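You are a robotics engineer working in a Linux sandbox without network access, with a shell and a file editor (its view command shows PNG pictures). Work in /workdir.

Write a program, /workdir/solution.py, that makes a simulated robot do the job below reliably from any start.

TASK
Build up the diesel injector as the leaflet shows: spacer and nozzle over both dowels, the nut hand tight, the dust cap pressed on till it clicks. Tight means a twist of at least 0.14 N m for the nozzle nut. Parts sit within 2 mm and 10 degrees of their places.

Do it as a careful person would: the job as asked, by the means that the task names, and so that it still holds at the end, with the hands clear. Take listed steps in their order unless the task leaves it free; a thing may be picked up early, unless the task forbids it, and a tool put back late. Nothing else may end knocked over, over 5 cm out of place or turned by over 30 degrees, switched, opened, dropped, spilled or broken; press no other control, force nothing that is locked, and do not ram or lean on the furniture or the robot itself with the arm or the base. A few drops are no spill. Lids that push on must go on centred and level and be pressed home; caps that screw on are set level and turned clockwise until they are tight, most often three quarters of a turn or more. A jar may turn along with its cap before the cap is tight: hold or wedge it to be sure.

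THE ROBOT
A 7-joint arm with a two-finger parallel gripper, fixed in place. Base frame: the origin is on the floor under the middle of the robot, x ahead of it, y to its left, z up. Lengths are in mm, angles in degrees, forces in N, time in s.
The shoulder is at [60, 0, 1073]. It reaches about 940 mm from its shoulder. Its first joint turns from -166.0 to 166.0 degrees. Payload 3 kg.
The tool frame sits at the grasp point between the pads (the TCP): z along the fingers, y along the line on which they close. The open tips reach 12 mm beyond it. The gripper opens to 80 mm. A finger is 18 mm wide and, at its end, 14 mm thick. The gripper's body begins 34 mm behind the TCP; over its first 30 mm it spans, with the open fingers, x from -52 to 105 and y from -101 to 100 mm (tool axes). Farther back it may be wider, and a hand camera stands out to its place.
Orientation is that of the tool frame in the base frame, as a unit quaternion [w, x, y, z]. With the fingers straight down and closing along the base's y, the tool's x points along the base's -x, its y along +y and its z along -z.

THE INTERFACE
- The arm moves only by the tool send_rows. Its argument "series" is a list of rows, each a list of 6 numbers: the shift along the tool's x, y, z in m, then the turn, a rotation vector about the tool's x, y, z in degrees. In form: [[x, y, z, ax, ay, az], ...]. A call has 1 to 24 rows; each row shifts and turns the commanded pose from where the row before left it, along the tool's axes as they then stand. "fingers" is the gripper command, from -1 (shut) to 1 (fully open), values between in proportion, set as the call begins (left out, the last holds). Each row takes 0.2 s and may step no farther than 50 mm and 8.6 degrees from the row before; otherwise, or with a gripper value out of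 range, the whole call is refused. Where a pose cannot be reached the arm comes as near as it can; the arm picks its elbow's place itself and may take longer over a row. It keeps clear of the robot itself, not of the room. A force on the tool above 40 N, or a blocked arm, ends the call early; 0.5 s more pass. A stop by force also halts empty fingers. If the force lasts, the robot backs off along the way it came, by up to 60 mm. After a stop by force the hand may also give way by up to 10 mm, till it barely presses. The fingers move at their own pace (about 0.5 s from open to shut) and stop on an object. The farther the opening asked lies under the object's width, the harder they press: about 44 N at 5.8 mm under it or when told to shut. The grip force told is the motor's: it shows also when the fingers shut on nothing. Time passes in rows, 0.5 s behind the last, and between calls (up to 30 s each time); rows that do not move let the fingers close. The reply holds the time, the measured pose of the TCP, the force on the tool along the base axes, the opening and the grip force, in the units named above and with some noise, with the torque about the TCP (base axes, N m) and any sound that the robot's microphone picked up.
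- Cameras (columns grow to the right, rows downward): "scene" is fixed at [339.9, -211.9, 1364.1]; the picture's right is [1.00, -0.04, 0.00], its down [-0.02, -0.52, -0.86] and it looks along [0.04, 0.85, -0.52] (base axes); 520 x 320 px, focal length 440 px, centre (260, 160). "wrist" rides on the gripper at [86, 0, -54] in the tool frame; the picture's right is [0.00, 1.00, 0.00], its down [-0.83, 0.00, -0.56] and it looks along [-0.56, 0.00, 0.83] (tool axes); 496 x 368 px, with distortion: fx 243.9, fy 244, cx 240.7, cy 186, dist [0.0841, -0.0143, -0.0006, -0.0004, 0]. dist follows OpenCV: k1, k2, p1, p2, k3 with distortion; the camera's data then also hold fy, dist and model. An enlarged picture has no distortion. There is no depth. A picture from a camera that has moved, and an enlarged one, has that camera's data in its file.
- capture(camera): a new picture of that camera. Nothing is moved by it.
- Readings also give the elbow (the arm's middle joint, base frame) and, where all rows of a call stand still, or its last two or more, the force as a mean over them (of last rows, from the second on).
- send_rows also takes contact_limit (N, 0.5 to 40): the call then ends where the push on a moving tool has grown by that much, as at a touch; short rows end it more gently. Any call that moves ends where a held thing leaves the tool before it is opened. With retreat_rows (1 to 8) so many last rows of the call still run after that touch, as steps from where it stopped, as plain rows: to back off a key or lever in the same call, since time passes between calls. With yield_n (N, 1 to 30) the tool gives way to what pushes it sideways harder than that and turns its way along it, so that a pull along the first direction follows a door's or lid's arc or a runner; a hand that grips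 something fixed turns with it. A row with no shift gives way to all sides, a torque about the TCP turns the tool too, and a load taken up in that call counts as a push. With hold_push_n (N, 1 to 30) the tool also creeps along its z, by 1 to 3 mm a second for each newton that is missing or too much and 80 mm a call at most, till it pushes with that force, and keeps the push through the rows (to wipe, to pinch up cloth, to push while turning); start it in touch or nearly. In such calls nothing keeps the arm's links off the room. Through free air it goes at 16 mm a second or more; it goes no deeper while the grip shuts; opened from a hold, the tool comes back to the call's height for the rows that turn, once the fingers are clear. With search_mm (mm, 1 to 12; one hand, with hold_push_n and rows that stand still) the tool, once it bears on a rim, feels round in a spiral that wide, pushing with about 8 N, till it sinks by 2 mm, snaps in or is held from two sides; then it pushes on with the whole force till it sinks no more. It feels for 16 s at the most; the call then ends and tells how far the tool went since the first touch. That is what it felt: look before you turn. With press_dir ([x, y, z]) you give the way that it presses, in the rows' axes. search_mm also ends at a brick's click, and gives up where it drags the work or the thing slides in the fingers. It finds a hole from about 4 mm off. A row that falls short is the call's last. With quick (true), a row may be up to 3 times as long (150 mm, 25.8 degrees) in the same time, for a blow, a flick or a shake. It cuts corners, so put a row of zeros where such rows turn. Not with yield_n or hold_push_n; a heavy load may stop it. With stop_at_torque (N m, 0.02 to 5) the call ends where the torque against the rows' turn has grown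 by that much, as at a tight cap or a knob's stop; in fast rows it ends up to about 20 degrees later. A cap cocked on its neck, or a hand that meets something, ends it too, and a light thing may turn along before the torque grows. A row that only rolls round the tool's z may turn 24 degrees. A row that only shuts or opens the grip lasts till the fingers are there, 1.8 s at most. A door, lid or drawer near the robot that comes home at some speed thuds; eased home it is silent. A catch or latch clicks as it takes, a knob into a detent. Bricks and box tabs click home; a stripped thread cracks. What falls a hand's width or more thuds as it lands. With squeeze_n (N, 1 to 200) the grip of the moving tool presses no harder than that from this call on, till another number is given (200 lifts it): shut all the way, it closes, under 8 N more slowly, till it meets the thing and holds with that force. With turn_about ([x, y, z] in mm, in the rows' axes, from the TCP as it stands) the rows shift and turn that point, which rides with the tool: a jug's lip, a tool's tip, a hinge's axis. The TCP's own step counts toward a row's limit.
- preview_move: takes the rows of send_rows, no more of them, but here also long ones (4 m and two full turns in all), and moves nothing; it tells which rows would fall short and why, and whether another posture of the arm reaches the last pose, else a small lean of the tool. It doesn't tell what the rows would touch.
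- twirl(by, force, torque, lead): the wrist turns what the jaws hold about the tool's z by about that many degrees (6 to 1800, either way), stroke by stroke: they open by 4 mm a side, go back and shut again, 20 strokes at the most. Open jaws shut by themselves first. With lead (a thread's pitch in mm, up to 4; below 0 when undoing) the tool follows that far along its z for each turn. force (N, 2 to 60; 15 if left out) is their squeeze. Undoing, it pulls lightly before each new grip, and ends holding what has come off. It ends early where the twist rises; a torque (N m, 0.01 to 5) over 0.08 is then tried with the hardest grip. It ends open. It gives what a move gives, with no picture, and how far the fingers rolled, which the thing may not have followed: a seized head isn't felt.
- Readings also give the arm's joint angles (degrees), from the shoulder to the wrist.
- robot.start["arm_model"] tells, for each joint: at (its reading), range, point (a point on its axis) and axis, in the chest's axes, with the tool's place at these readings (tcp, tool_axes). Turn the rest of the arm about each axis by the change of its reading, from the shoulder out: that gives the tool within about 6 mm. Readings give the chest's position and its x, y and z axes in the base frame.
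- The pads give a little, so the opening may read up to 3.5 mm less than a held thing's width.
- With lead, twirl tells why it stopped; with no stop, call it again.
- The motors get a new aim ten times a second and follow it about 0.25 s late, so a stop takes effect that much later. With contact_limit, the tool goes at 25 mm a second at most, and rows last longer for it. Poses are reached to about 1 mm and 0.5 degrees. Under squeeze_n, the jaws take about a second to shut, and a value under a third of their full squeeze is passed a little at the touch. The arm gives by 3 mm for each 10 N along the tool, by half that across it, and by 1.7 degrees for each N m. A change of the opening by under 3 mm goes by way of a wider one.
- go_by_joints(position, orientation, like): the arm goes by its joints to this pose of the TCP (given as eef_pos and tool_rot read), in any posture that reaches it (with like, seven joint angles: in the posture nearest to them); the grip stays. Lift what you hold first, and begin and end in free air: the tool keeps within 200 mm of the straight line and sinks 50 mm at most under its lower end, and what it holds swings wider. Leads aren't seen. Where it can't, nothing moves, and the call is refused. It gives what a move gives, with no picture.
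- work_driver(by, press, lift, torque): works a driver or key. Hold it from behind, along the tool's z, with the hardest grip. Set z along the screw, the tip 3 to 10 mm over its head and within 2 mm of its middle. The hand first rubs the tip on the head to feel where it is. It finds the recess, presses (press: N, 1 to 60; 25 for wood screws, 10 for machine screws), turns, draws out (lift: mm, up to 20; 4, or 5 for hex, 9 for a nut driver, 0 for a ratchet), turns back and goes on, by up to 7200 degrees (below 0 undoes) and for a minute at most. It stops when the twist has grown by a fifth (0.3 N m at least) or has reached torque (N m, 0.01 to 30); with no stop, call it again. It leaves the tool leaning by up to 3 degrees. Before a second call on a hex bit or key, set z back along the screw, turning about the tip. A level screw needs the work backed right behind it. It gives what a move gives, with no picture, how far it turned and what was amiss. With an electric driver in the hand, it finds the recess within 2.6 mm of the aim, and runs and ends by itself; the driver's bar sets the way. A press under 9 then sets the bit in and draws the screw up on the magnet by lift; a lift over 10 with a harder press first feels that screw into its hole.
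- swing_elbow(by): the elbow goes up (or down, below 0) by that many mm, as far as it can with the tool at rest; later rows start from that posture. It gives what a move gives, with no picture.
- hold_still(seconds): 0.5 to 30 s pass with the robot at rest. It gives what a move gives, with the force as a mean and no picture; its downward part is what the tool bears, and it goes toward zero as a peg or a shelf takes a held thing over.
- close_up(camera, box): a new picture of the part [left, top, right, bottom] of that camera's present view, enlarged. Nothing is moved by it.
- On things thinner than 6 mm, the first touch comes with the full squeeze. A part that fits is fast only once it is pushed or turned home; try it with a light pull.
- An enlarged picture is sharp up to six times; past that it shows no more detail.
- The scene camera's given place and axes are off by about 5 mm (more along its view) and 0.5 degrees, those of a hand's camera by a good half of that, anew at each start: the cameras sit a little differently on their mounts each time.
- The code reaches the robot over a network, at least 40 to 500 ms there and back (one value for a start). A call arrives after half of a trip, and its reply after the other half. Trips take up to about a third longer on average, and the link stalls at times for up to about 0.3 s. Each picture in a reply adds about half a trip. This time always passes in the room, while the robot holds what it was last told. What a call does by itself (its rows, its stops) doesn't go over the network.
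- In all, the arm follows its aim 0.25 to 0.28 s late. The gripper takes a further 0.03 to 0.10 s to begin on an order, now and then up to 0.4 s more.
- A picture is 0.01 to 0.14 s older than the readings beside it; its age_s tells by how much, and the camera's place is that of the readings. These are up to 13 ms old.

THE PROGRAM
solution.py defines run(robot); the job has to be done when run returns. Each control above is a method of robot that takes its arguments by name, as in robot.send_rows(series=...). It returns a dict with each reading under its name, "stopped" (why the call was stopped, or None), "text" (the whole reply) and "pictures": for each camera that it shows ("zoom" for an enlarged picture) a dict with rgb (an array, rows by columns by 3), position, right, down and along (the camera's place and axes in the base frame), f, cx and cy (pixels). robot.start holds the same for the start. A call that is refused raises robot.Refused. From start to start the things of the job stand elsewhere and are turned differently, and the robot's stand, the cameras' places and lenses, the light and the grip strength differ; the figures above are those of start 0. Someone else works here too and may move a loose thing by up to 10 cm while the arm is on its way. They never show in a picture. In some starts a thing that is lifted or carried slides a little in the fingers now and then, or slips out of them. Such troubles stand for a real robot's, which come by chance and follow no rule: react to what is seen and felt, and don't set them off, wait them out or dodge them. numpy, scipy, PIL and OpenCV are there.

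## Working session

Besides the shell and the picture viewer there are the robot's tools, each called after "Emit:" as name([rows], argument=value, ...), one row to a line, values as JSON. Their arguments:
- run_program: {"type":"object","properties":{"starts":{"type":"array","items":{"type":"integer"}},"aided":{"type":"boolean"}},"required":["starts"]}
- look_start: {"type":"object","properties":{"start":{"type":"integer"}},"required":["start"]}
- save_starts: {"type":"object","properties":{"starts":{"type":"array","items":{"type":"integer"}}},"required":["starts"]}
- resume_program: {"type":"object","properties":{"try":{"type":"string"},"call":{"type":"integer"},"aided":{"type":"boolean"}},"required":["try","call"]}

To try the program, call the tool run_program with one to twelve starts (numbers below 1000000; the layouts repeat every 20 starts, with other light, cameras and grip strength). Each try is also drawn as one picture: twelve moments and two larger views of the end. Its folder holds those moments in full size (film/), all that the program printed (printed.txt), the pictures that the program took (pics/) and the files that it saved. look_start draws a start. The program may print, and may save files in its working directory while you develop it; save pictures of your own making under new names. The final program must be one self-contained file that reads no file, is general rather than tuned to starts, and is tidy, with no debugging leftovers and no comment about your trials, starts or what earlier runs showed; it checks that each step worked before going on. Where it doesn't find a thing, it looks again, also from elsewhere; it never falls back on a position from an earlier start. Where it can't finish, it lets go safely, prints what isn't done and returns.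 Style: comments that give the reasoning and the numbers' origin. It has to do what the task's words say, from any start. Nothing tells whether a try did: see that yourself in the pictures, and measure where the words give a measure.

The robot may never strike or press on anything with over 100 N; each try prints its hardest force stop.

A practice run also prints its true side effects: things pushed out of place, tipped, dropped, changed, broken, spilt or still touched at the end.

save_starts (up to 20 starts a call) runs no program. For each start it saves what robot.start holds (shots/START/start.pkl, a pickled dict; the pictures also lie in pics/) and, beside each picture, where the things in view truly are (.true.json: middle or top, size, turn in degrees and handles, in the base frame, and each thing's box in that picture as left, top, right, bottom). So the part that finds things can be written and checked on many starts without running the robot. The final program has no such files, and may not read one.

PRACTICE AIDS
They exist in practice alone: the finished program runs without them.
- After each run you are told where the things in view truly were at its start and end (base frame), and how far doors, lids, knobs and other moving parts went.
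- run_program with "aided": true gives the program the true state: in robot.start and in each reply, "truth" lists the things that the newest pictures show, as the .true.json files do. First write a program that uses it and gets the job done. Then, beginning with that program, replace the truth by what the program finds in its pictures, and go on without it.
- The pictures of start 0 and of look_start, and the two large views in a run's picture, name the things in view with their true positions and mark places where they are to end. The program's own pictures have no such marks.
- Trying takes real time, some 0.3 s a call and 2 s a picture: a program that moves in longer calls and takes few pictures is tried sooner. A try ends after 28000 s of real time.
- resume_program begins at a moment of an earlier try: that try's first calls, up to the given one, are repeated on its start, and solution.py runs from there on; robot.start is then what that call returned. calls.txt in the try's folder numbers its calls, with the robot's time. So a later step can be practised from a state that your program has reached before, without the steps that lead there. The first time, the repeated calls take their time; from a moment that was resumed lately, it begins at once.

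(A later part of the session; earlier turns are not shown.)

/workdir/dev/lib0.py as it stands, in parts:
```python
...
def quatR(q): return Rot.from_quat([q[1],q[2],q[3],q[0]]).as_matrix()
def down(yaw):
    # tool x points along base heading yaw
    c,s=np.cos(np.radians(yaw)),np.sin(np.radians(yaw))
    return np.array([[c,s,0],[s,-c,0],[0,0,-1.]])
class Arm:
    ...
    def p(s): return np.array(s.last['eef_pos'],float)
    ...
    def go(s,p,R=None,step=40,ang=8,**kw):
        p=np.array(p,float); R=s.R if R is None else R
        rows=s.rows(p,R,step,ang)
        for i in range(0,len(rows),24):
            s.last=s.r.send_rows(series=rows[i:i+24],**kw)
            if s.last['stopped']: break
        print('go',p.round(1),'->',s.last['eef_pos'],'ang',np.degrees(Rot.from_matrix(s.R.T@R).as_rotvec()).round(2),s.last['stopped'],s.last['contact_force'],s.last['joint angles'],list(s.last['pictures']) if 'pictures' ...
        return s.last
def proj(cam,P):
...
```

```bash
cd /workdir; ls runs/003_start0 runs/003_start0/pics; cat runs/003_start0/calls.txt | head -40; head -c 5000 runs/003_start0/printed.txt; cat > dev/mont.py <<'E'
import sys,numpy as np
from PIL import Image,ImageDraw
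out=sys.argv[1]; cols=int(sys.argv[2]); fs=sys.argv[3:]
ims=[Image.open(f).convert('RGB') for f in fs]
w=max(i.width for i in ims);h=max(i.height for i in ims)
M=Image.new('RGB',(w*cols,h*((len(ims)+cols-1)//cols)))
for k,i in enumerate(ims):
    ImageDraw.Draw(i).text((3,3),fs[k].split('/')[-1],fill=(255,255,0))
    M.paste(i,(k%cols*w,k//cols*h))
M.save(out)
E
python3 dev/mont.py dev/m.png 3 $(ls runs/003_start0/pics/*zoom.png | head -6); python3 dev/mont.py dev/m2.png 3 $(ls runs/003_start0/pics/*zoom.png | tail -6)
```

```text
runs/003_start0:
calls.txt
film
film.png
pics
pics.pkl
printed.txt
solution.py

runs/003_start0/pics:
000_scene.json
000_scene.png
000_wrist.json
000_wrist.png
001_zoom.json
001_zoom.png
002_zoom.json
002_zoom.png
003_zoom.json
003_zoom.png
004_zoom.json
004_zoom.png
005_zoom.json
005_zoom.png
006_zoom.json
006_zoom.png
008_wrist.json
008_wrist.png
011_wrist.json
011_wrist.png
012_zoom.json
012_zoom.png
013_zoom.json
013_zoom.png
017_wrist.json
017_wrist.png
018_zoom.json
018_zoom.png
023_wrist.json
023_wrist.png
024_zoom.json
024_zoom.png
029_wrist.json
029_wrist.png
030_zoom.json
030_zoom.png
035_wrist.json
035_wrist.png
036_zoom.json
036_zoom.png
1 0.3 s close_up
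2 0.5 s close_up
3 0.7 s close_up
4 0.9 s close_up
5 1.1 s close_up
6 1.2 s close_up
7 4.3 s send_rows
8 4.4 s capture
9 6.1 s send_rows
10 6.2 s capture
11 6.4 s close_up
12 6.6 s close_up
13 8.3 s send_rows
14 9.6 s send_rows
15 10.7 s send_rows
16 10.8 s capture
17 11.0 s close_up
18 12.0 s send_rows
19 13.9 s send_rows
20 14.9 s send_rows
21 15.0 s capture
22 15.2 s close_up
23 16.3 s send_rows
24 17.9 s send_rows
25 18.9 s send_rows
26 19.0 s capture
27 19.2 s close_up
28 20.2 s send_rows
29 22.3 s send_rows
30 23.3 s send_rows
31 23.5 s capture
32 23.7 s close_up
[{'name': 'spacer disc', 'centre': [447.0, 406.0, 745.0], 'size': [18.0, 18.0, 10.0], 'yaw': 110.0, 'tilt': 0, 'foot_top_z': [740.0, 750.0]}, {'name': 'injector nozzle', 'centre': [506.0, 624.0, 759.0], 'size': [18.0, 18.0, 37.0], 'yaw': -77.0, 'tilt': 0, 'foot_top_z': [740.0, 777.0]}, {'name': 'nozzle nut', 'centre': [387.0, 477.0, 762.0], 'size': [27.0, 28.0, 45.0], 'yaw': -130.0, 'tilt': 0, 'foot_top_z': [740.0, 785.0]}, {'name': 'red dust cap', 'centre': [637.0, 489.0, 753.0], 'size': [22.0, 21.0, 26.0], 'yaw': 179.0, 'tilt': 0, 'foot_top_z': [740.0, 766.0]}]
zoom [280, 45, 490, 235] {'position': array([ 339.9, -211.9, 1364.1]), 'right': array([ 0.999 , -0.0443,  0.    ]), 'down': array([-0.023 , -0.5176, -0.8553]), 'along': array([ 0.0379,  0.8545, -0.5181]), 'f': 740.4, 'cx': 82.1, 'cy': 193.7, 'age_s': 0.076, 'rgb': (320, 520, 3)} 1.68 times; it has an f, cx and cy of its own
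zoom [300, 55, 400, 135] {'position': array([ 339.9, -211.9, 1364.1]), 'right': array([ 0.999 , -0.0443,  0.    ]), 'down': array([-0.023 , -0.5176, -0.8553]), 'along': array([ 0.0379,  0.8545, -0.5181]), 'f': 1758.4, 'cx': -100.0, 'cy': 420.0, 'age_s': 0.08, 'rgb': (320, 520, 3)} 4.00 times; it has an f, cx and cy of its own
zoom [370, 70, 480, 165] {'position': array([ 339.9, -211.9, 1364.1]), 'right': array([ 0.999 , -0.0443,  0.    ]), 'down': array([-0.023 , -0.5176, -0.8553]), 'along': array([ 0.0379,  0.8545, -0.5181]), 'f': 1480.7, 'cx': -295.8, 'cy': 303.2, 'age_s': 0.103, 'rgb': (320, 520, 3)} 3.37 times; it has an f, cx and cy of its own
zoom [280, 115, 380, 200] {'position': array([ 339.9, -211.9, 1364.1]), 'right': array([ 0.999 , -0.0443,  0.    ]), 'down': array([-0.023 , -0.5176, -0.8553]), 'along': array([ 0.0379,  0.8545, -0.5181]), 'f': 1655.0, 'cx': -3.5, 'cy': 169.4, 'age_s': 0.093, 'rgb': (320, 520, 3)} 3.76 times; it has an f, cx and cy of its own
zoom [355, 140, 455, 230] {'position': array([ 339.9, -211.9, 1364.1]), 'right': array([ 0.999 , -0.0443,  0.    ]), 'down': array([-0.023 , -0.5176, -0.8553]), 'along': array([ 0.0379,  0.8545, -0.5181]), 'f': 1563.0, 'cx': -255.6, 'cy': 71.1, 'age_s': 0.073, 'rgb': (320, 520, 3)} 3.56 times; it has an f, cx and cy of its own
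zoom [295, 185, 385, 275] {'position': array([ 339.9, -211.9, 1364.1]), 'right': array([ 0.999 , -0.0443,  0.    ]), 'down': array([-0.023 , -0.5176, -0.8553]), 'along': array([ 0.0379,  0.8545, -0.5181]), 'f': 1563.0, 'cx': -24.4, 'cy': -88.9, 'age_s': 0.086, 'rgb': (320, 520, 3)} 3.56 times; it has an f, cx and cy of its own
go [ 400.  400. 1000.] -> [398.3, 401.0, 998.5] ang [-0.09  0.21  0.03] None [-0.6, 0.9, -0.4] [67.8, 1.1, -18.0, 128.7, 0.3, 50.1, 4.7] []
dict_keys(['stopped', 'text', 'taken', 'truth', 'pictures']) taken
go [529. 483. 930.] -> [528.6, 481.7, 930.3] ang [-0.06 -0.15  0.03] None [0.1, -0.4, -0.7] [62.2, 31.5, -19.0, 97.1, 12.1, 53.7, -6.5] []
zoom [200, 150, 283, 212] {'position': array([467.3, 420.6, 984.5]), 'right': array([-7.062e-01,  7.080e-01, -1.000e-04]), 'down': array([0.5858, 0.5843, 0.5618]), 'along': array([ 0.3977,  0.3967, -0.8273]), 'f': 1453.2, 'cx': 243.0, 'cy': 214.0, 'age_s': 0.086, 'rgb': (369, 496, 3)} 5.96 times; it has an f, cx and cy of its own
zoom [140, 110, 340, 260] {'position': array([467.2, 420.6, 984.5]), 'right': array([-7.063e-01,  7.079e-01, -2.000e-04]), 'down': array([0.5854, 0.5842, 0.5622]), 'along': array([ 0.3981,  0.3969, -0.827 ]), 'f': 604.3, 'cx': 249.4, 'cy': 186.6, 'age_s': 0.082, 'rgb': (369, 496, 3)} 2.48 times; it has an f, cx and cy of its own
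go [528.6 481.7 930. ] -> [529.8, 481.9, 930.4] ang [0. 0. 0.] None [-0.5, 0.1, -0.3] [62.1, 31.6, -19.0, 97.0, 12.1, 53.5, -6.5] []
go [447. 406. 930.] -> [447.1, 405.0, 931.2] ang [-0.04  0.11 -0.  ] None [0.1, -0.3, -0.5] [66.4, 13.6, -20.4, 124.2, 6.7, 43.1, -3.3] []
go [447. 406. 880.] -> [447.0, 406.3, 878.6] ang [ 0.04 -0.11  0.  ] None [-0.4, 0.4, 0.2] [67.1, 20.0, -20.6, 124.8, 11.4, 37.1, -6.4] []
zoom [np.float64(199.40089971593616), np.float64(112.76091134624241), np.float64(281.40089971593613), np.float64(174.7609113462424)] {'position': array([385.7, 345.3, 932.6]), 'right': array([-7.065e-01,  7.077e-01, -7.000e-04]), 'down': array([0.5852, 0.5847, 0.5618]), 'along': array([ 0.3979,  0.3965, -0.8273]), 'f': 1464.2, 'cx': 252.1, 'cy': 440.7, 'age_s': 0.097, 'rgb': (369, 496, 3)} 6.00 times; it has an f, cx and cy of its own
go [447.  406.3 930. ] -> [447.8, 406.0, 929.1] ang [0. 0. 0.] None [0.1, 0.9, 0.3] [67.8, 14.2, -21.7, 123.9, 7.4, 43.1, -3.8] []
go [506. 624. 930.] -> [505.8, 624.9, 933.1] ang [-0.11 -0.04 -0.11] None [0.3, 0.0, 1.4] [63.8, 50.8, -15.3, 62.9, 12.5, 68.0, 4.3] []
go [506. 624. 880.] -> [507.0, 624.1, 880.8] ang [0.06 0.15 0.11] None [0.3, -0.3, 0.3] [63.3, 54.2, -14.2, 64.7, 12.9, 62.6, 3.9] []
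zoom [np.float64(199.9958617887486), np.float64(126.01965275864876), np.float64(281.9958617887486), np.float64(188.01965275864876)] {'position': array([445.2, 563.3, 934.2]), 'right': array([-7.062e-01
```

View /workdir/dev/m.png

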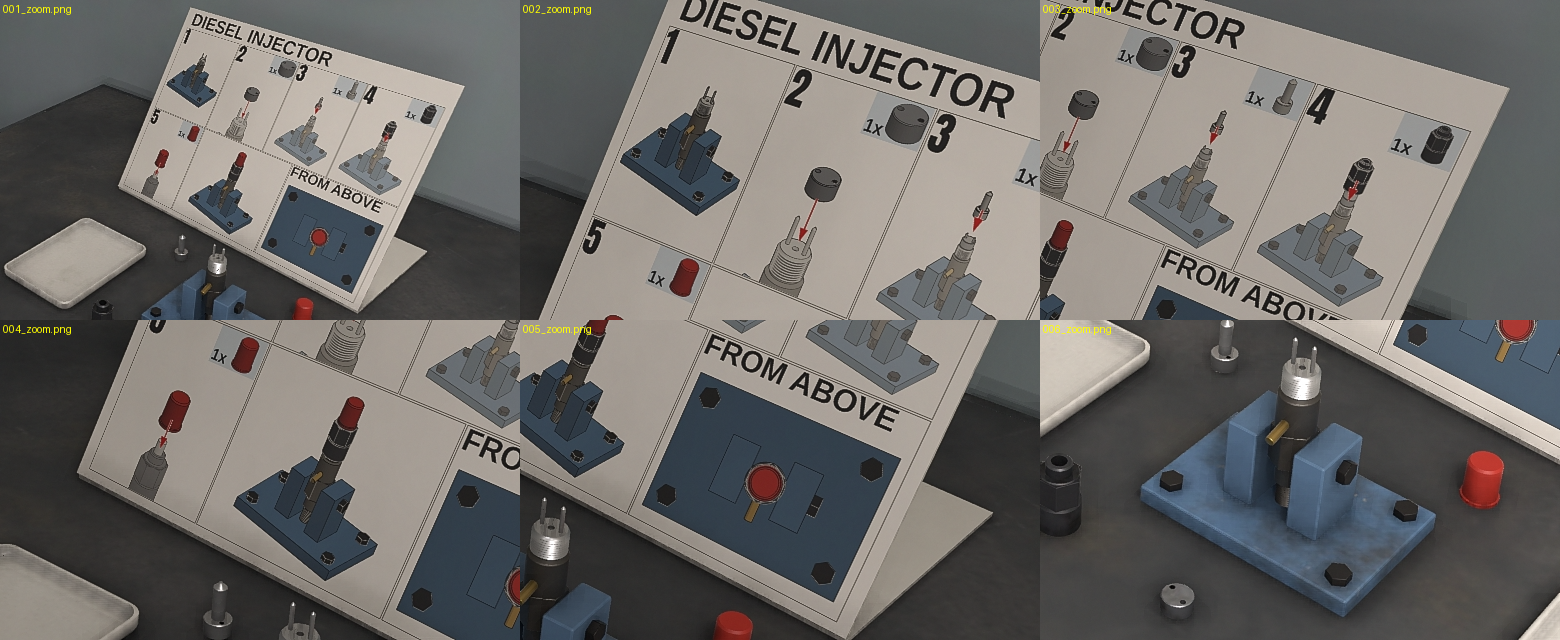

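View /workdir/dev/m2.png

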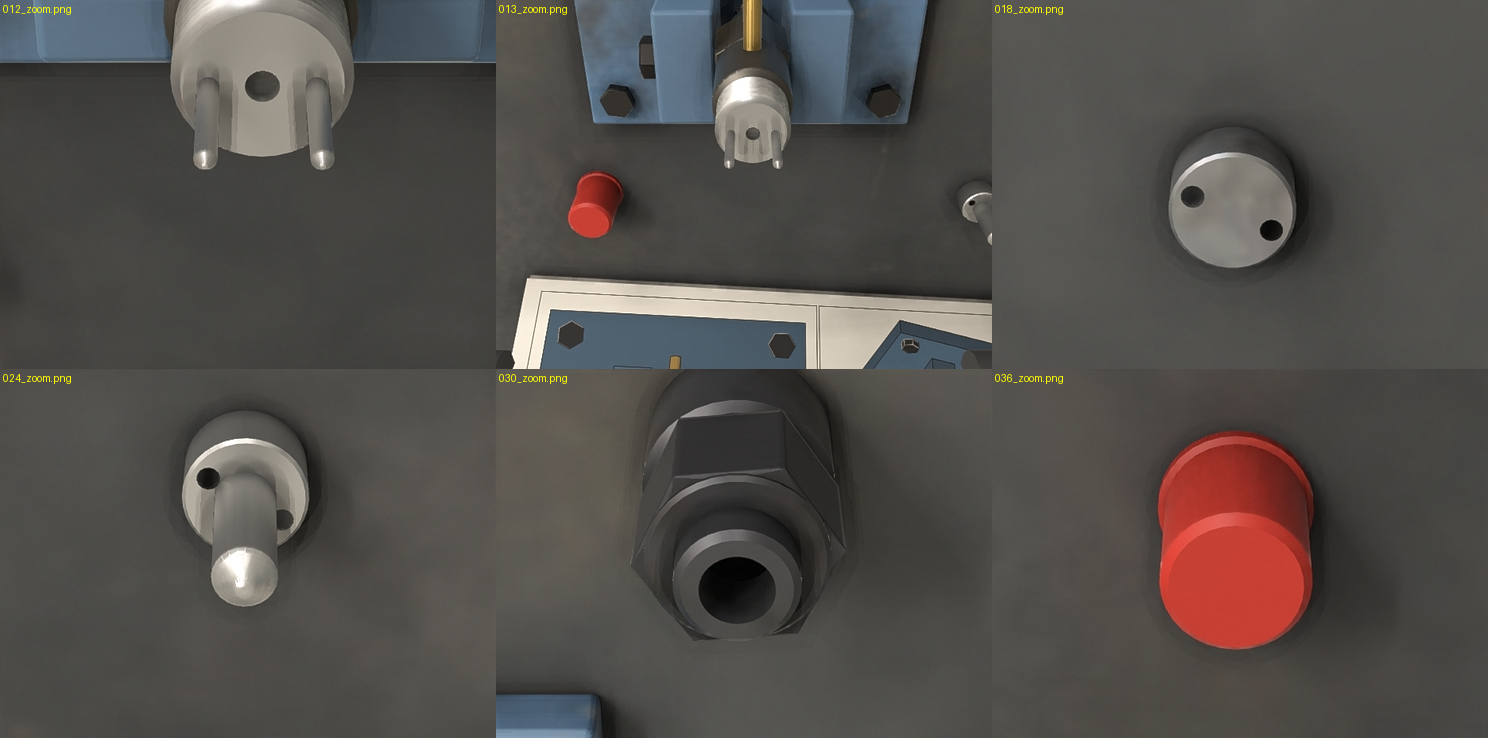

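```bash
cd /workdir; cat dev/lib0.py > solution.py; cat >> solution.py <<'E'
def run(robot):
    a=Arm(robot)
    pics=[]
    def zoom(P,tag):
        c=robot.capture(camera='wrist')['pictures']['wrist']
        u,v=proj(c,P)
        r=robot.close_up(camera='wrist',box=[int(u-41),int(v-31),int(u+42),int(v+31)])
        z=r['pictures']['zoom']; pics.append((tag,z,c,{k:v for k,v in a.last.items() if k!='pictures'}))
    F=np.array([529,483,850.])
    a.go([400,400,1000],down(225))
    a.go(F+[0,0,60],down(225))
    print(a.last['text']); print(a.last.keys())
    def st(tag): print(tag,a.last['time_s'],a.last['eef_pos'],a.last['tool_rot'],a.last['contact_force'],a.last['joint angles'])
    for i in range(3):
        a.last=robot.hold_still(seconds=0.5); st('hold')
    for i in range(4):
        a.last=robot.send_rows(series=[[0]*6]); st('zero')
    for d in [.3,.3,.3,.3,-.3,-.3,-.3,-.3,1,1,-1,-1]:
        a.last=robot.send_rows(series=[[d/1000,0,0,0,0,0]]); st('x%g'%d)
    for d in [.3,.3,.3,-.3,-.3,-.3]:
        a.last=robot.send_rows(series=[[0,d/1000,0,0,0,0]]); st('y%g'%d)
    for d in [5,5,-5,-5]:
        a.last=robot.send_rows(series=[[0,0,d/1000,0,0,0]]); st('z%g'%d)
    for yaw,h in [(225,25),(165,25),(120,50),(285,25),(340,50),(380,25),(225,80)]:
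        if yaw in(380,):
            pass
        if yaw==285: a.go(F+[0,0,60],down(200))
        a.go(F+[0,0,h],down(yaw))
        a.last=robot.hold_still(seconds=0.5); st('hold')
        zoom(F-[0,0,5],'fix')
    pickle.dump(pics,open('pics.pkl','wb'))
E
```

```text
(no output)
```

Emit:
run_program(starts=[0], aided=true)

```text
start 0: the program ran to its end; ended at 58 s after 60 calls; force stops 0; side effects: none; picture: runs/004_start0/film.png
truly, at the start (base frame, mm): spacer disc middle [447.0, 406.0, 745.0], turned 110.0 degrees; injector nozzle middle [506.0, 624.0, 759.0], turned -77.0 degrees; nozzle nut middle [387.0, 477.0, 762.0], turned -130.0 degrees; red dust cap middle [637.0, 489.0, 753.0], turned 179.0 degrees
truly, at the end (base frame, mm): spacer disc middle [447.0, 406.0, 745.0], turned 110.0 degrees; injector nozzle middle [506.0, 624.0, 759.0], turned -77.0 degrees; nozzle nut middle [387.0, 477.0, 762.0], turned -130.0 degrees; red dust cap middle [637.0, 489.0, 753.0], turned 179.0 degrees; leaflet middle [644.0, 717.0, 873.0], turned -49.0 degrees; white nut tray middle [658.0, 318.0, 746.0], turned -45.0 degrees; white nozzle tray middle [361.0, 615.0, 746.0], turned -45.0 degrees
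.0, -0.5] [62.0, 33.2, -18.8, 97.5, 13.0, 51.3, -7.1]
z5 26.4 [529.8, 482.8, 907.0] [0.001, -0.384, 0.924, 0.0] [-0.7, -0.9, 0.3] [61.9, 33.6, -18.6, 97.6, 13.1, 50.9, -7.1]
z5 27.3 [529.9, 482.8, 901.8] [0.001, -0.384, 0.924, 0.0] [0.8, -0.3, 0.4] [61.8, 34.0, -18.5, 97.7, 13.2, 50.3, -7.2]
z-5 28.1 [529.7, 482.7, 906.2] [0.001, -0.384, 0.924, 0.0] [-0.8, -0.5, -0.6] [61.9, 33.6, -18.5, 97.6, 13.0, 50.8, -7.1]
z-5 28.9 [529.9, 482.7, 911.6] [0.001, -0.384, 0.924, -0.001] [0.1, -0.3, 0.1] [61.9, 33.1, -18.6, 97.6, 12.8, 51.3, -7.0]
go [529. 483. 875.] -> [528.9, 483.6, 873.9] ang [-0.04  0.11  0.03] None [0.1, -0.1, 0.0] [61.0, 36.5, -17.3, 97.9, 13.8, 47.6, -7.4] []
hold 31.1 [529.1, 483.8, 873.5] [0.001, -0.383, 0.924, 0.0] [-0.2, -0.2, 0.4] [61.0, 36.6, -17.3, 97.8, 13.8, 47.5, -7.5]
go [529. 483. 875.] -> [529.4, 481.9, 876.2] ang [ 0.13  0.1  -0.17] None [1.2, 0.8, -1.4] [70.3, 38.6, -28.3, 97.6, 22.9, 49.4, 47.3] []
hold 34.8 [529.5, 481.9, 876.1] [0.001, 0.13, 0.992, 0.001] [0.7, 0.0, 0.1] [70.2, 38.6, -28.2, 97.6, 22.9, 49.4, 47.1]
go [529. 483. 900.] -> [527.5, 483.5, 900.6] ang [-0.1   0.06 -0.1 ] None [-0.4, 0.0, -0.6] [77.7, 39.3, -37.5, 96.8, 28.4, 54.0, 89.4] []
hold 38.0 [528.0, 483.5, 900.7] [0.0, 0.501, 0.866, -0.001] [-0.6, 0.6, 0.1] [77.6, 39.3, -37.5, 96.7, 28.4, 54.0, 89.4]
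go [529. 483. 910.] -> [529.5, 482.5, 909.7] ang [-0.11 -0.02 -0.19] None [-0.1, -0.4, 0.0] [65.9, 34.2, -23.3, 97.3, 16.3, 51.8, 16.3] []
go [529. 483. 875.] -> [529.2, 482.8, 873.4] ang [ 0.18 -0.14 -0.05] None [1.8, 0.1, -0.7] [53.2, 35.6, -8.4, 97.9, 6.6, 47.2, -63.2] []
hold 45.2 [528.8, 482.9, 873.2] [0.002, 0.794, -0.608, 0.0] [0.4, -0.6, 0.2] [53.2, 35.6, -8.4, 97.9, 6.6, 47.2, -63.2]
go [529. 483. 900.] -> [528.8, 483.9, 900.2] ang [-0.02 -0.11  0.42] None [0.1, -0.5, -1.0] [45.0, 32.7, 1.0, 97.9, -0.9, 49.3, -113.9] []
hold 48.7 [528.9, 483.9, 900.2] [-0.001, 0.985, -0.173, 0.001] [-0.7, -0.4, -0.3] [45.0, 32.7, 1.0, 97.9, -0.8, 49.3, -113.7]
go [529. 483. 875.] -> [529.4, 482.9, 875.8] ang [-0.13  0.09  0.17] None [0.3, 0.6, 0.4] [37.7, 35.3, 9.2, 98.0, -7.0, 47.2, -150.3] []
hold 51.8 [529.2, 482.5, 875.8] [-0.002, 0.985, 0.174, -0.001] [0.2, 0.5, -0.6] [37.7, 35.3, 9.1, 98.1, -6.9, 47.2, -150.1]
go [529. 483. 930.] -> [528.9, 482.7, 929.3] ang [ 0.19 -0.17 -0.44] None [0.7, -0.4, 0.0] [62.6, 31.8, -19.6, 96.9, 12.9, 53.7, -6.5] []
hold 58.1 [528.9, 482.8, 929.4] [-0.002, -0.382, 0.924, 0.001] [-0.9, 0.2, 0.9] [62.6, 31.8, -19.5, 96.9, 12.8, 53.7, -6.7]
```

```bash
cd /workdir; R=$(ls -d runs/* | tail -1); cat $R/printed.txt; python3 dev/mont.py dev/m.png 4 $R/pics/*zoom.png
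```

```text
go [ 400.  400. 1000.] -> [399.2, 400.0, 998.6] ang [ 0.26 -0.02 -0.08] None [-0.8, 1.1, -0.1] [67.7, 1.1, -18.1, 128.7, 0.8, 50.2, 4.1] []
go [529. 483. 910.] -> [528.9, 482.9, 911.3] ang [0.   0.   0.03] None [-0.1, 0.4, 1.1] [62.2, 33.2, -18.9, 97.5, 13.0, 51.5, -7.1] []
time_s: 4.1
eef_pos: [528.9, 482.9, 911.3]
tool_rot: [0.0, -0.383, 0.924, 0.0]
contact_force: [-0.1, 0.4, 1.1]
torque: [-0.03, 0.04, 0.05]
grip_width: 80.1
grasp_force: 0.0
joint angles: [62.2, 33.2, -18.9, 97.5, 13.0, 51.5, -7.1]
elbow: [193.3, 195.3, 1296.3]
joints allow a turn about the tool's z of: [140.0, -240.0]
chest position: [0.0, 0.0, 1073.1]
chest axes: [[1.0, 0.0, 0.0], [0.0, 1.0, 0.0], [0.0, 0.0, 1.0]]
dict_keys(['stopped', 'text', 'time_s', 'eef_pos', 'tool_rot', 'contact_force', 'torque', 'grip_width', 'grasp_force', 'joint angles', 'elbow', "joints allow a turn about the tool's z of", 'chest position', 'chest axes', 'truth', 'pictures'])
hold 5.2 [528.4, 482.4, 910.9] [0.001, -0.383, 0.924, 0.0] [-0.4, -0.1, -0.1] [62.2, 33.1, -18.9, 97.8, 13.0, 51.1, -7.0]
hold 6.3 [528.4, 482.4, 910.9] [0.001, -0.383, 0.924, 0.0] [0.1, -0.3, 0.3] [62.2, 33.1, -18.9, 97.8, 13.0, 51.1, -7.0]
hold 7.4 [528.4, 482.4, 910.9] [0.001, -0.383, 0.924, 0.0] [0.4, 0.1, 0.1] [62.2, 33.1, -18.9, 97.8, 13.0, 51.1, -7.0]
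zero 8.3 [528.4, 482.4, 910.9] [0.001, -0.383, 0.924, 0.0] [0.3, 0.1, -0.3] [62.2, 33.1, -18.9, 97.8, 13.0, 51.1, -7.0]
zero 9.1 [528.4, 482.4, 910.9] [0.001, -0.383, 0.924, 0.0] [-0.6, 0.4, 0.6] [62.2, 33.1, -18.9, 97.8, 13.0, 51.1, -7.0]
zero 9.9 [528.4, 482.4, 910.9] [0.001, -0.384, 0.923, 0.0] [0.4, 0.5, -0.8] [62.2, 33.1, -18.9, 97.8, 13.0, 51.1, -7.0]
zero 10.7 [528.4, 482.4, 910.9] [0.001, -0.384, 0.923, 0.0] [-0.4, -0.2, 0.2] [62.2, 33.1, -18.9, 97.8, 13.0, 51.1, -7.0]
x0.3 11.6 [528.4, 482.4, 910.9] [0.001, -0.383, 0.924, 0.0] [-0.2, 0.9, -0.8] [62.2, 33.1, -18.9, 97.8, 13.0, 51.1, -7.0]
x0.3 12.4 [528.4, 482.4, 910.9] [0.001, -0.383, 0.924, 0.0] [0.0, -0.2, 0.3] [62.2, 33.1, -18.9, 97.8, 13.0, 51.1, -7.0]
x0.3 13.2 [528.5, 482.4, 912.1] [0.001, -0.383, 0.924, 0.0] [0.6, -0.1, -0.4] [62.2, 33.0, -18.9, 97.8, 13.0, 51.2, -7.0]
x0.3 14.1 [528.4, 482.4, 912.0] [0.001, -0.383, 0.924, 0.0] [0.4, -0.1, -0.1] [62.2, 33.0, -18.9, 97.8, 13.0, 51.2, -7.0]
x-0.3 14.9 [528.4, 482.4, 912.0] [0.001, -0.383, 0.924, 0.0] [-0.8, 1.1, -0.7] [62.2, 33.0, -18.9, 97.8, 13.0, 51.2, -7.0]
x-0.3 15.7 [529.5, 482.4, 912.0] [0.001, -0.383, 0.924, 0.0] [0.5, 0.0, 0.3] [62.1, 33.1, -18.9, 97.6, 13.0, 51.3, -7.1]
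x-0.3 16.5 [529.4, 482.3, 911.9] [0.001, -0.383, 0.924, 0.0] [0.8, 0.1, -0.4] [62.1, 33.1, -18.9, 97.6, 13.0, 51.3, -7.1]
x-0.3 17.4 [529.5, 482.4, 911.9] [0.001, -0.383, 0.924, 0.0] [0.8, 0.5, -0.6] [62.1, 33.1, -18.9, 97.6, 13.0, 51.3, -7.1]
x1 18.2 [529.5, 482.4, 911.9] [0.001, -0.383, 0.924, 0.0] [0.2, 0.1, 0.4] [62.1, 33.1, -18.9, 97.6, 13.0, 51.3, -7.1]
x1 19.0 [529.2, 481.1, 911.7] [0.001, -0.383, 0.924, 0.0] [-0.2, 0.2, -0.9] [62.1, 33.0, -18.9, 97.9, 13.0, 51.2, -7.1]
x-1 19.8 [529.2, 481.2, 911.8] [0.001, -0.383, 0.924, 0.0] [0.1, -0.7, -1.0] [62.1, 33.0, -18.9, 97.9, 13.0, 51.2, -7.1]
x-1 20.7 [529.7, 482.7, 911.8] [0.001, -0.383, 0.924, 0.0] [-0.7, -0.3, -0.9] [62.1, 33.2, -18.8, 97.5, 13.0, 51.4, -7.1]
y0.3 21.5 [529.7, 482.9, 913.1] [0.001, -0.384, 0.924, 0.0] [-0.4, 0.2, -0.1] [62.1, 33.1, -18.8, 97.5, 12.9, 51.5, -7.0]
y0.3 22.3 [530.1, 482.8, 911.8] [0.001, -0.384, 0.924, 0.0] [-0.3, -0.2, 0.3] [62.1, 33.2, -18.8, 97.5, 13.0, 51.4, -7.1]
y0.3 23.1 [530.1, 482.7, 911.9] [0.001, -0.384, 0.924, 0.0] [-1.0, 0.8, 0.3] [62.1, 33.1, -18.8, 97.5, 13.0, 51.4, -7.1]
y-0.3 24.0 [529.8, 483.7, 910.9] [0.001, -0.383, 0.924, 0.0] [-0.4, 0.3, -0.9] [62.1, 33.4, -18.7, 97.3, 13.0, 51.4, -7.0]
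y-0.3 24.8 [529.7, 482.8, 911.1] [0.001, -0.384, 0.924, 0.0] [-0.3, -0.1, 1.4] [62.0, 33.2, -18.8, 97.5, 13.0, 51.3, -7.1]
y-0.3 25.6 [529.6, 482.8, 911.0] [0.001, -0.384, 0.924, 0.0] [0.2, 0.0, -0.5] [62.0, 33.2, -18.8, 97.5, 13.0, 51.3, -7.1]
z5 26.4 [529.8, 482.8, 907.0] [0.001, -0.384, 0.924, 0.0] [-0.7, -0.9, 0.3] [61.9, 33.6, -18.6, 97.6, 13.1, 50.9, -7.1]
z5 27.3 [529.9, 482.8, 901.8] [0.001, -0.384, 0.924, 0.0] [0.8, -0.3, 0.4] [61.8, 34.0, -18.5, 97.7, 13.2, 50.3, -7.2]
z-5 28.1 [529.7, 482.7, 906.2] [0.001, -0.384, 0.924, 0.0] [-0.8, -0.5, -0.6] [61.9, 33.6, -18.5, 97.6, 13.0, 50.8, -7.1]
z-5 28.9 [529.9, 482.7, 911.6] [0.001, -0.384, 0.924, -0.001] [0.1, -0.3, 0.1] [61.9, 33.1, -18.6, 97.6, 12.8, 51.3, -7.0]
go [529. 483. 875.] -> [528.9, 483.6, 873.9] ang [-0.04  0.11  0.03] None [0.1, -0.1, 0.0] [61.0, 36.5, -17.3, 97.9, 13.8, 47.6, -7.4] []
hold 31.1 [529.1, 483.8, 873.5] [0.001, -0.383, 0.924, 0.0] [-0.2, -0.2, 0.4] [61.0, 36.6, -17.3, 97.8, 13.8, 47.5, -7.5]
go [529. 483. 875.] -> [529.4, 481.9, 876.2] ang [ 0.13  0.1  -0.17] None [1.2, 0.8, -1.4] [70.3, 38.6, -28.3, 97.6, 22.9, 49.4, 47.3] []
hold 34.8 [529.5, 481.9, 876.1] [0.001, 0.13, 0.992, 0.001] [0.7, 0.0, 0.1] [70.2, 38.6, -28.2, 97.6, 22.9, 49.4, 47.1]
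go [529. 483. 900.] -> [527.5, 483.5, 900.6] ang [-0.1   0.06 -0.1 ] None [-0.4, 0.0, -0.6] [77.7, 39.3, -37.5, 96.8, 28.4, 54.0, 89.4] []
hold 38.0 [528.0, 483.5, 900.7] [0.0, 0.501, 0.866, -0.001] [-0.6, 0.6, 0.1] [77.6, 39.3, -37.5, 96.7, 28.4, 54.0, 89.4]
go [529. 483. 910.] -> [529.5, 482.5, 909.7] ang [-0.11 -0.02 -0.19] None [-0.1, -0.4, 0.0] [65.9, 34.2, -23.3, 97.3, 16.3, 51.8, 16.3] []
go [529. 483. 875.] -> [529.2, 482.8, 873.4] ang [ 0.18 -0.14 -0.05] None [1.8, 0.1, -0.7] [53.2, 35.6, -8.4, 97.9, 6.6, 47.2, -63.2] []
hold 45.2 [528.8, 482.9, 873.2] [0.002, 0.794, -0.608, 0.0] [0.4, -0.6, 0.2] [53.2, 35.6, -8.4, 97.9, 6.6, 47.2, -63.2]
go [529. 483. 900.] -> [528.8, 483.9, 900.2] ang [-0.02 -0.11  0.42] None [0.1, -0.5, -1.0] [45.0, 32.7, 1.0, 97.9, -0.9, 49.3, -113.9] []
hold 48.7 [528.9, 483.9, 900.2] [-0.001, 0.985, -0.173, 0.001] [-0.7, -0.4, -0.3] [45.0, 32.7, 1.0, 97.9, -0.8, 49.3, -113.7]
go [529. 483. 875.] -> [529.4, 482.9, 875.8] ang [-0.13  0.09  0.17] None [0.3, 0.6, 0.4] [37.7, 35.3, 9.2, 98.0, -7.0, 47.2, -150.3] []
hold 51.8 [529.2, 482.5, 875.8] [-0.002, 0.985, 0.174, -0.001] [0.2, 0.5, -0.6] [37.7, 35.3, 9.1, 98.1, -6.9, 47.2, -150.1]
go [529. 483. 930.] -> [528.9, 482.7, 929.3] ang [ 0.19 -0.17 -0.44] None [0.7, -0.4, 0.0] [62.6, 31.8, -19.6, 96.9, 12.9, 53.7, -6.5] []
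hold 58.1 [528.9, 482.8, 929.4] [-0.002, -0.382, 0.924, 0.001] [-0.9, 0.2, 0.9] [62.6, 31.8, -19.5, 96.9, 12.8, 53.7, -6.7]
```

View /workdir/dev/m.png

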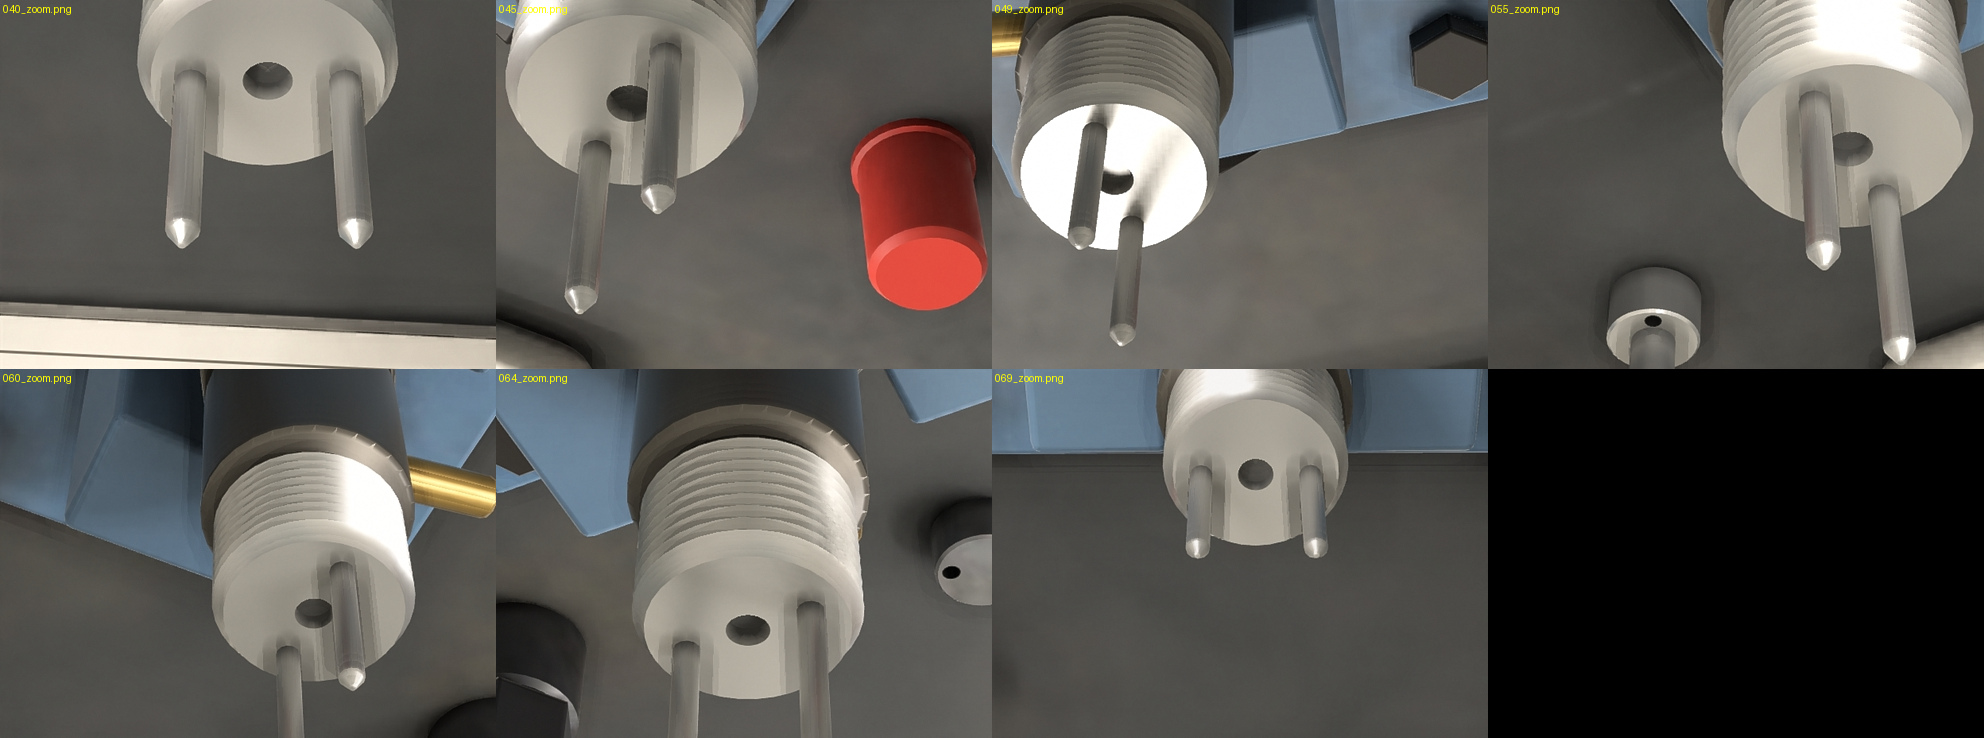

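```bash
cd /workdir; cat > dev/ba0.py <<'E'
import sys; sys.path.insert(0,'dev')
from lib0 import *
from scipy.optimize import least_squares
pics=pickle.load(open('runs/004_start0/pics.pkl','rb'))
obs=[(0,0,181,247),(0,1,356,248),(0,2,267.5,80.5),(1,0,83,314),(1,1,161,213),(2,1,89,250),(2,0,129,346),(3,0,336,270),(3,1,413,364),(4,0,353,322),(4,2,313.5,244),(5,2,252,261),(6,2,263.5,105),(3,2,362,148),(2,2,123,180)]
def cam(z,x):
    Rc=np.array([z['right'],z['down'],z['along']]).T
    c=dict(z); c['position']=z['position']+Rc@x[:3]; R2=Rc@Rot.from_rotvec(np.radians(x[3:6])).as_matrix()
    c['right'],c['down'],c['along']=R2.T; return c
def res(x):
    r=[]
    for i,k,u,v in obs:
        r+=list(proj(cam(pics[i][1],x),x[6+3*k:9+3*k])-[u,v])
    return np.r_[r,x[:3]/3,x[3:6]/.3]
x0=np.r_[np.zeros(6),533,479,860,525,487,860,529,483,843]
s=least_squares(res,x0,loss='soft_l1'); print(s.x.round(2)); print(res(s.x).round(1))
P=s.x[6:].reshape(3,3); print(np.linalg.norm(P[0]-P[1]),P[:2].mean(0)-P[2],np.degrees(np.arctan2(*(P[0]-P[1])[1::-1])))
for t,z,c,l in pics:
    R=quatR(l['tool_rot']); print((R.T@(z['position']-l['eef_pos'])).round(2),(R.T@z['along']).round(4))
E
python3 dev/ba0.py
```

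```text
[ 1.6800e+00 -1.4300e+00 -3.8600e+00 -9.0000e-02 -9.0000e-02 -3.0000e-02
  5.2358e+02  4.7327e+02  8.6006e+02  5.1507e+02  4.8188e+02  8.5995e+02
  5.1936e+02  4.7760e+02  8.4275e+02]
[ 2.2 -0.8  0.7 -2.2  0.9 -1.  -0.3  0.1  0.   0.6 -0.4  0.3  0.2  1.1
 -0.3  0.8 -1.8  0.3  0.2 -2.   1.1 -1.5 -0.5  0.2  0.  -0.1 -2.5  1.
 -0.1  0.8  0.6 -0.5 -1.3 -0.3 -0.3 -0.1]
12.103947620026364 [-0.03324546 -0.02183893 17.25301679] -45.34294315209821
[ 8.624e+01 -7.000e-02 -5.416e+01] [-5.633e-01  6.000e-04  8.262e-01]
[ 8.640e+01  3.000e-02 -5.425e+01] [-5.614e-01  4.000e-04  8.277e-01]
[ 86.46  -0.29 -54.09] [-5.619e-01 -3.000e-04  8.273e-01]
[ 86.05   0.38 -53.99] [-5.633e-01 -6.000e-04  8.262e-01]
[ 8.588e+01  5.000e-02 -5.446e+01] [-5.624e-01 -6.000e-04  8.269e-01]
[ 85.91  -0.17 -53.91] [-0.5628 -0.0009  0.8266]
[ 86.64   0.42 -54.25] [-5.627e-01 -1.000e-04  8.267e-01]
```

```bash
cd /workdir; cat dev/lib0.py > solution.py; cat >> solution.py <<'E'
def run(robot):
    a=Arm(robot)
    pics=[]
    T={t['name']:t for t in robot.start['truth']}
    def zoom(P,tag,w=83):
        c=dict(robot.start['pictures']['wrist']); 
        R0=quatR(robot.start['tool_rot']); p0=np.array(robot.start['eef_pos'])
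        M=a.R@R0.T
        for k in('right','down','along'): c[k]=M@c[k]
        c['position']=a.p+M@(c['position']-p0)
        u,v=proj(c,P); h=w*368/496
        r=robot.close_up(camera='wrist',box=[float(u-w/2),float(v-h/2),float(u+w/2),float(v+h/2)])
        z=r['pictures']['zoom']; pics.append((tag,z,None,{k:v for k,v in a.last.items() if k!='pictures'}))
    def st(tag): print(tag,a.last['time_s'],a.last['eef_pos'],a.last['tool_rot'],a.last['contact_force'],a.last['grip_width'],a.last['grasp_force'])
    a.go([400,400,950],down(225))
    for i in range(20):
        a.last=robot.send_rows(series=[[0.0002,0,0,0,0,0]]); st('x.2')
    for name,yaw,gz,w in [('spacer disc',200,753.5,83),('nozzle nut',230,775,140),('injector nozzle',193,770,120),('red dust cap',260,758,100)]:
        P=np.array(T[name]['centre']); 
        a.go([a.p[0],a.p[1],930]); a.go([P[0],P[1],930],down(yaw),fingers=0.2)
        a.go([P[0],P[1],gz+45]); a.last=robot.hold_still(seconds=.5); zoom(P,name)
        a.go([P[0],P[1],gz],contact_limit=8); a.last=robot.hold_still(seconds=.5); zoom(P,name,w)
        a.last=robot.send_rows(series=[[0]*6],fingers=-1); st('grip')
        a.go([P[0],P[1],gz+30]);a.last=robot.hold_still(seconds=.5); st('lifted'); zoom(P+[0,0,30],name,w)
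        robot.capture(camera='wrist')
        print([t for t in a.last['truth'] if t['name']==name])
        a.go([P[0],P[1],gz-3],contact_limit=4)
        a.last=robot.send_rows(series=[[0]*6],fingers=0.2); st('open')
    a.go([a.p[0],a.p[1],930])
    pickle.dump(pics,open('pics.pkl','wb'))
E
```

```text
(no output)
```

Emit:
run_program(starts=[0], aided=true)

```text
start 0: the program ran to its end; ended at 88 s after 82 calls; force stops 0; side effects: none; picture: runs/005_start0/film.png
truly, at the start (base frame, mm): spacer disc middle [447.0, 406.0, 745.0], turned 110.0 degrees; injector nozzle middle [506.0, 624.0, 759.0], turned -77.0 degrees; nozzle nut middle [387.0, 477.0, 762.0], turned -130.0 degrees; red dust cap middle [637.0, 489.0, 753.0], turned 179.0 degrees
truly, at the end (base frame, mm): spacer disc middle [447.0, 407.0, 745.0], turned 110.0 degrees; injector nozzle middle [507.0, 624.0, 759.0], turned -77.0 degrees; nozzle nut middle [388.0, 476.0, 762.0], turned -130.0 degrees; red dust cap middle [638.0, 491.0, 753.0], turned -180.0 degrees; leaflet middle [644.0, 717.0, 873.0], turned -49.0 degrees; white nut tray middle [658.0, 318.0, 746.0], turned -45.0 degrees; white nozzle tray middle [361.0, 615.0, 746.0], turned -45.0 degrees
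e [0.5, 0.2, 0.4] [63.7, 60.3, -15.1, 63.5, 15.6, 58.1, 34.5] []
go [506. 624. 770.] -> [505.6, 623.6, 769.4] ang [0. 0. 0.] None [0.1, 0.9, 0.1] [63.2, 65.1, -14.1, 62.0, 15.8, 54.7, 34.7] []
grip 62.2 [505.5, 623.6, 769.4] [0.0, -0.114, 0.993, 0.001] [-0.2, -0.2, -0.6] 7.8 44.3
go [506. 624. 800.] -> [506.3, 623.5, 800.5] ang [0. 0. 0.] None [-0.3, -0.6, 0.5] [63.4, 61.5, -14.3, 63.8, 15.2, 56.4, 34.7] []
lifted 64.3 [506.4, 623.3, 800.2] [0.0, -0.114, 0.993, 0.001] [-0.4, -0.9, -0.2] 7.8 44.4
[{'name': 'injector nozzle', 'centre': [507.0, 623.0, 789.0], 'size': [18.0, 18.0, 37.0], 'yaw': -77.0, 'tilt': 0, 'foot_top_z': [771.0, 808.0]}]
go [506. 624. 767.] -> [506.2, 624.0, 769.5] ang [0. 0. 0.] stopped in row 1: the force on the tool changed by as much as was asked; the commanded pose now lies on the row's line, as far along as the tool got [-0.4, -0.5, 1.0] [62.9, 65.1, -13.6, 61.8, 15.3, 54.7, 34.9] []
open 68.0 [506.2, 623.9, 768.7] [0.0, -0.114, 0.993, 0.001] [-0.5, 0.8, -0.3] 47.7 0.1
go [506.2 623.9 930. ] -> [505.9, 624.0, 929.8] ang [0. 0. 0.] None [-0.5, 0.6, 0.2] [63.4, 50.4, -14.6, 64.0, 12.2, 66.9, 36.1] []
go [637. 489. 930.] -> [635.5, 489.4, 930.1] ang [ 0.16 -0.01  0.02] None [-0.4, -0.2, -1.0] [44.5, 46.7, -6.2, 69.2, 5.1, 64.4, -42.0] []
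go [637. 489. 803.] -> [638.1, 489.4, 803.8] ang [-0.09 -0.07 -0.32] None [-0.3, -0.1, -0.7] [43.4, 57.9, -4.7, 68.5, 5.0, 53.9, -41.7] []
go [637. 489. 758.] -> [636.5, 487.5, 757.0] ang [0. 0. 0.] None [-0.5, -0.8, 0.2] [43.0, 62.8, -4.2, 66.8, 4.8, 50.7, -41.7] []
grip 80.3 [636.5, 487.4, 757.1] [-0.001, -0.641, 0.768, 0.001] [1.1, -0.2, -1.1] 20.2 43.9
go [637. 489. 788.] -> [637.8, 489.6, 788.5] ang [0. 0. 0.] None [0.0, -0.4, 1.0] [44.3, 59.7, -5.9, 67.7, 6.5, 53.0, -42.3] []
lifted 82.4 [637.4, 489.2, 788.5] [-0.001, -0.641, 0.768, 0.001] [0.9, -0.3, 0.2] 20.1 44.4
[{'name': 'red dust cap', 'centre': [638.0, 491.0, 785.0], 'size': [22.0, 21.0, 26.0], 'yaw': -180.0, 'tilt': 1, 'foot_top_z': [772.0, 798.0]}]
go [637. 489. 755.] -> [637.6, 489.2, 757.0] ang [-0.09 -0.07 -0.  ] stopped in row 1: the force on the tool changed by as much as was asked; the commanded pose now lies on the row's line, as far along as the tool got [0.9, 0.0, 1.1] [43.9, 63.3, -5.5, 65.8, 6.3, 51.2, -42.2] []
open 86.1 [637.6, 489.3, 757.0] [-0.001, -0.641, 0.768, 0.0] [0.2, 0.2, 0.2] 47.9 0.1
go [637.6 489.3 930. ] -> [638.0, 489.6, 928.9] ang [0. 0. 0.] None [0.4, -0.3, -1.5] [43.7, 47.2, -5.2, 68.5, 4.3, 64.6, -41.4] []
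```

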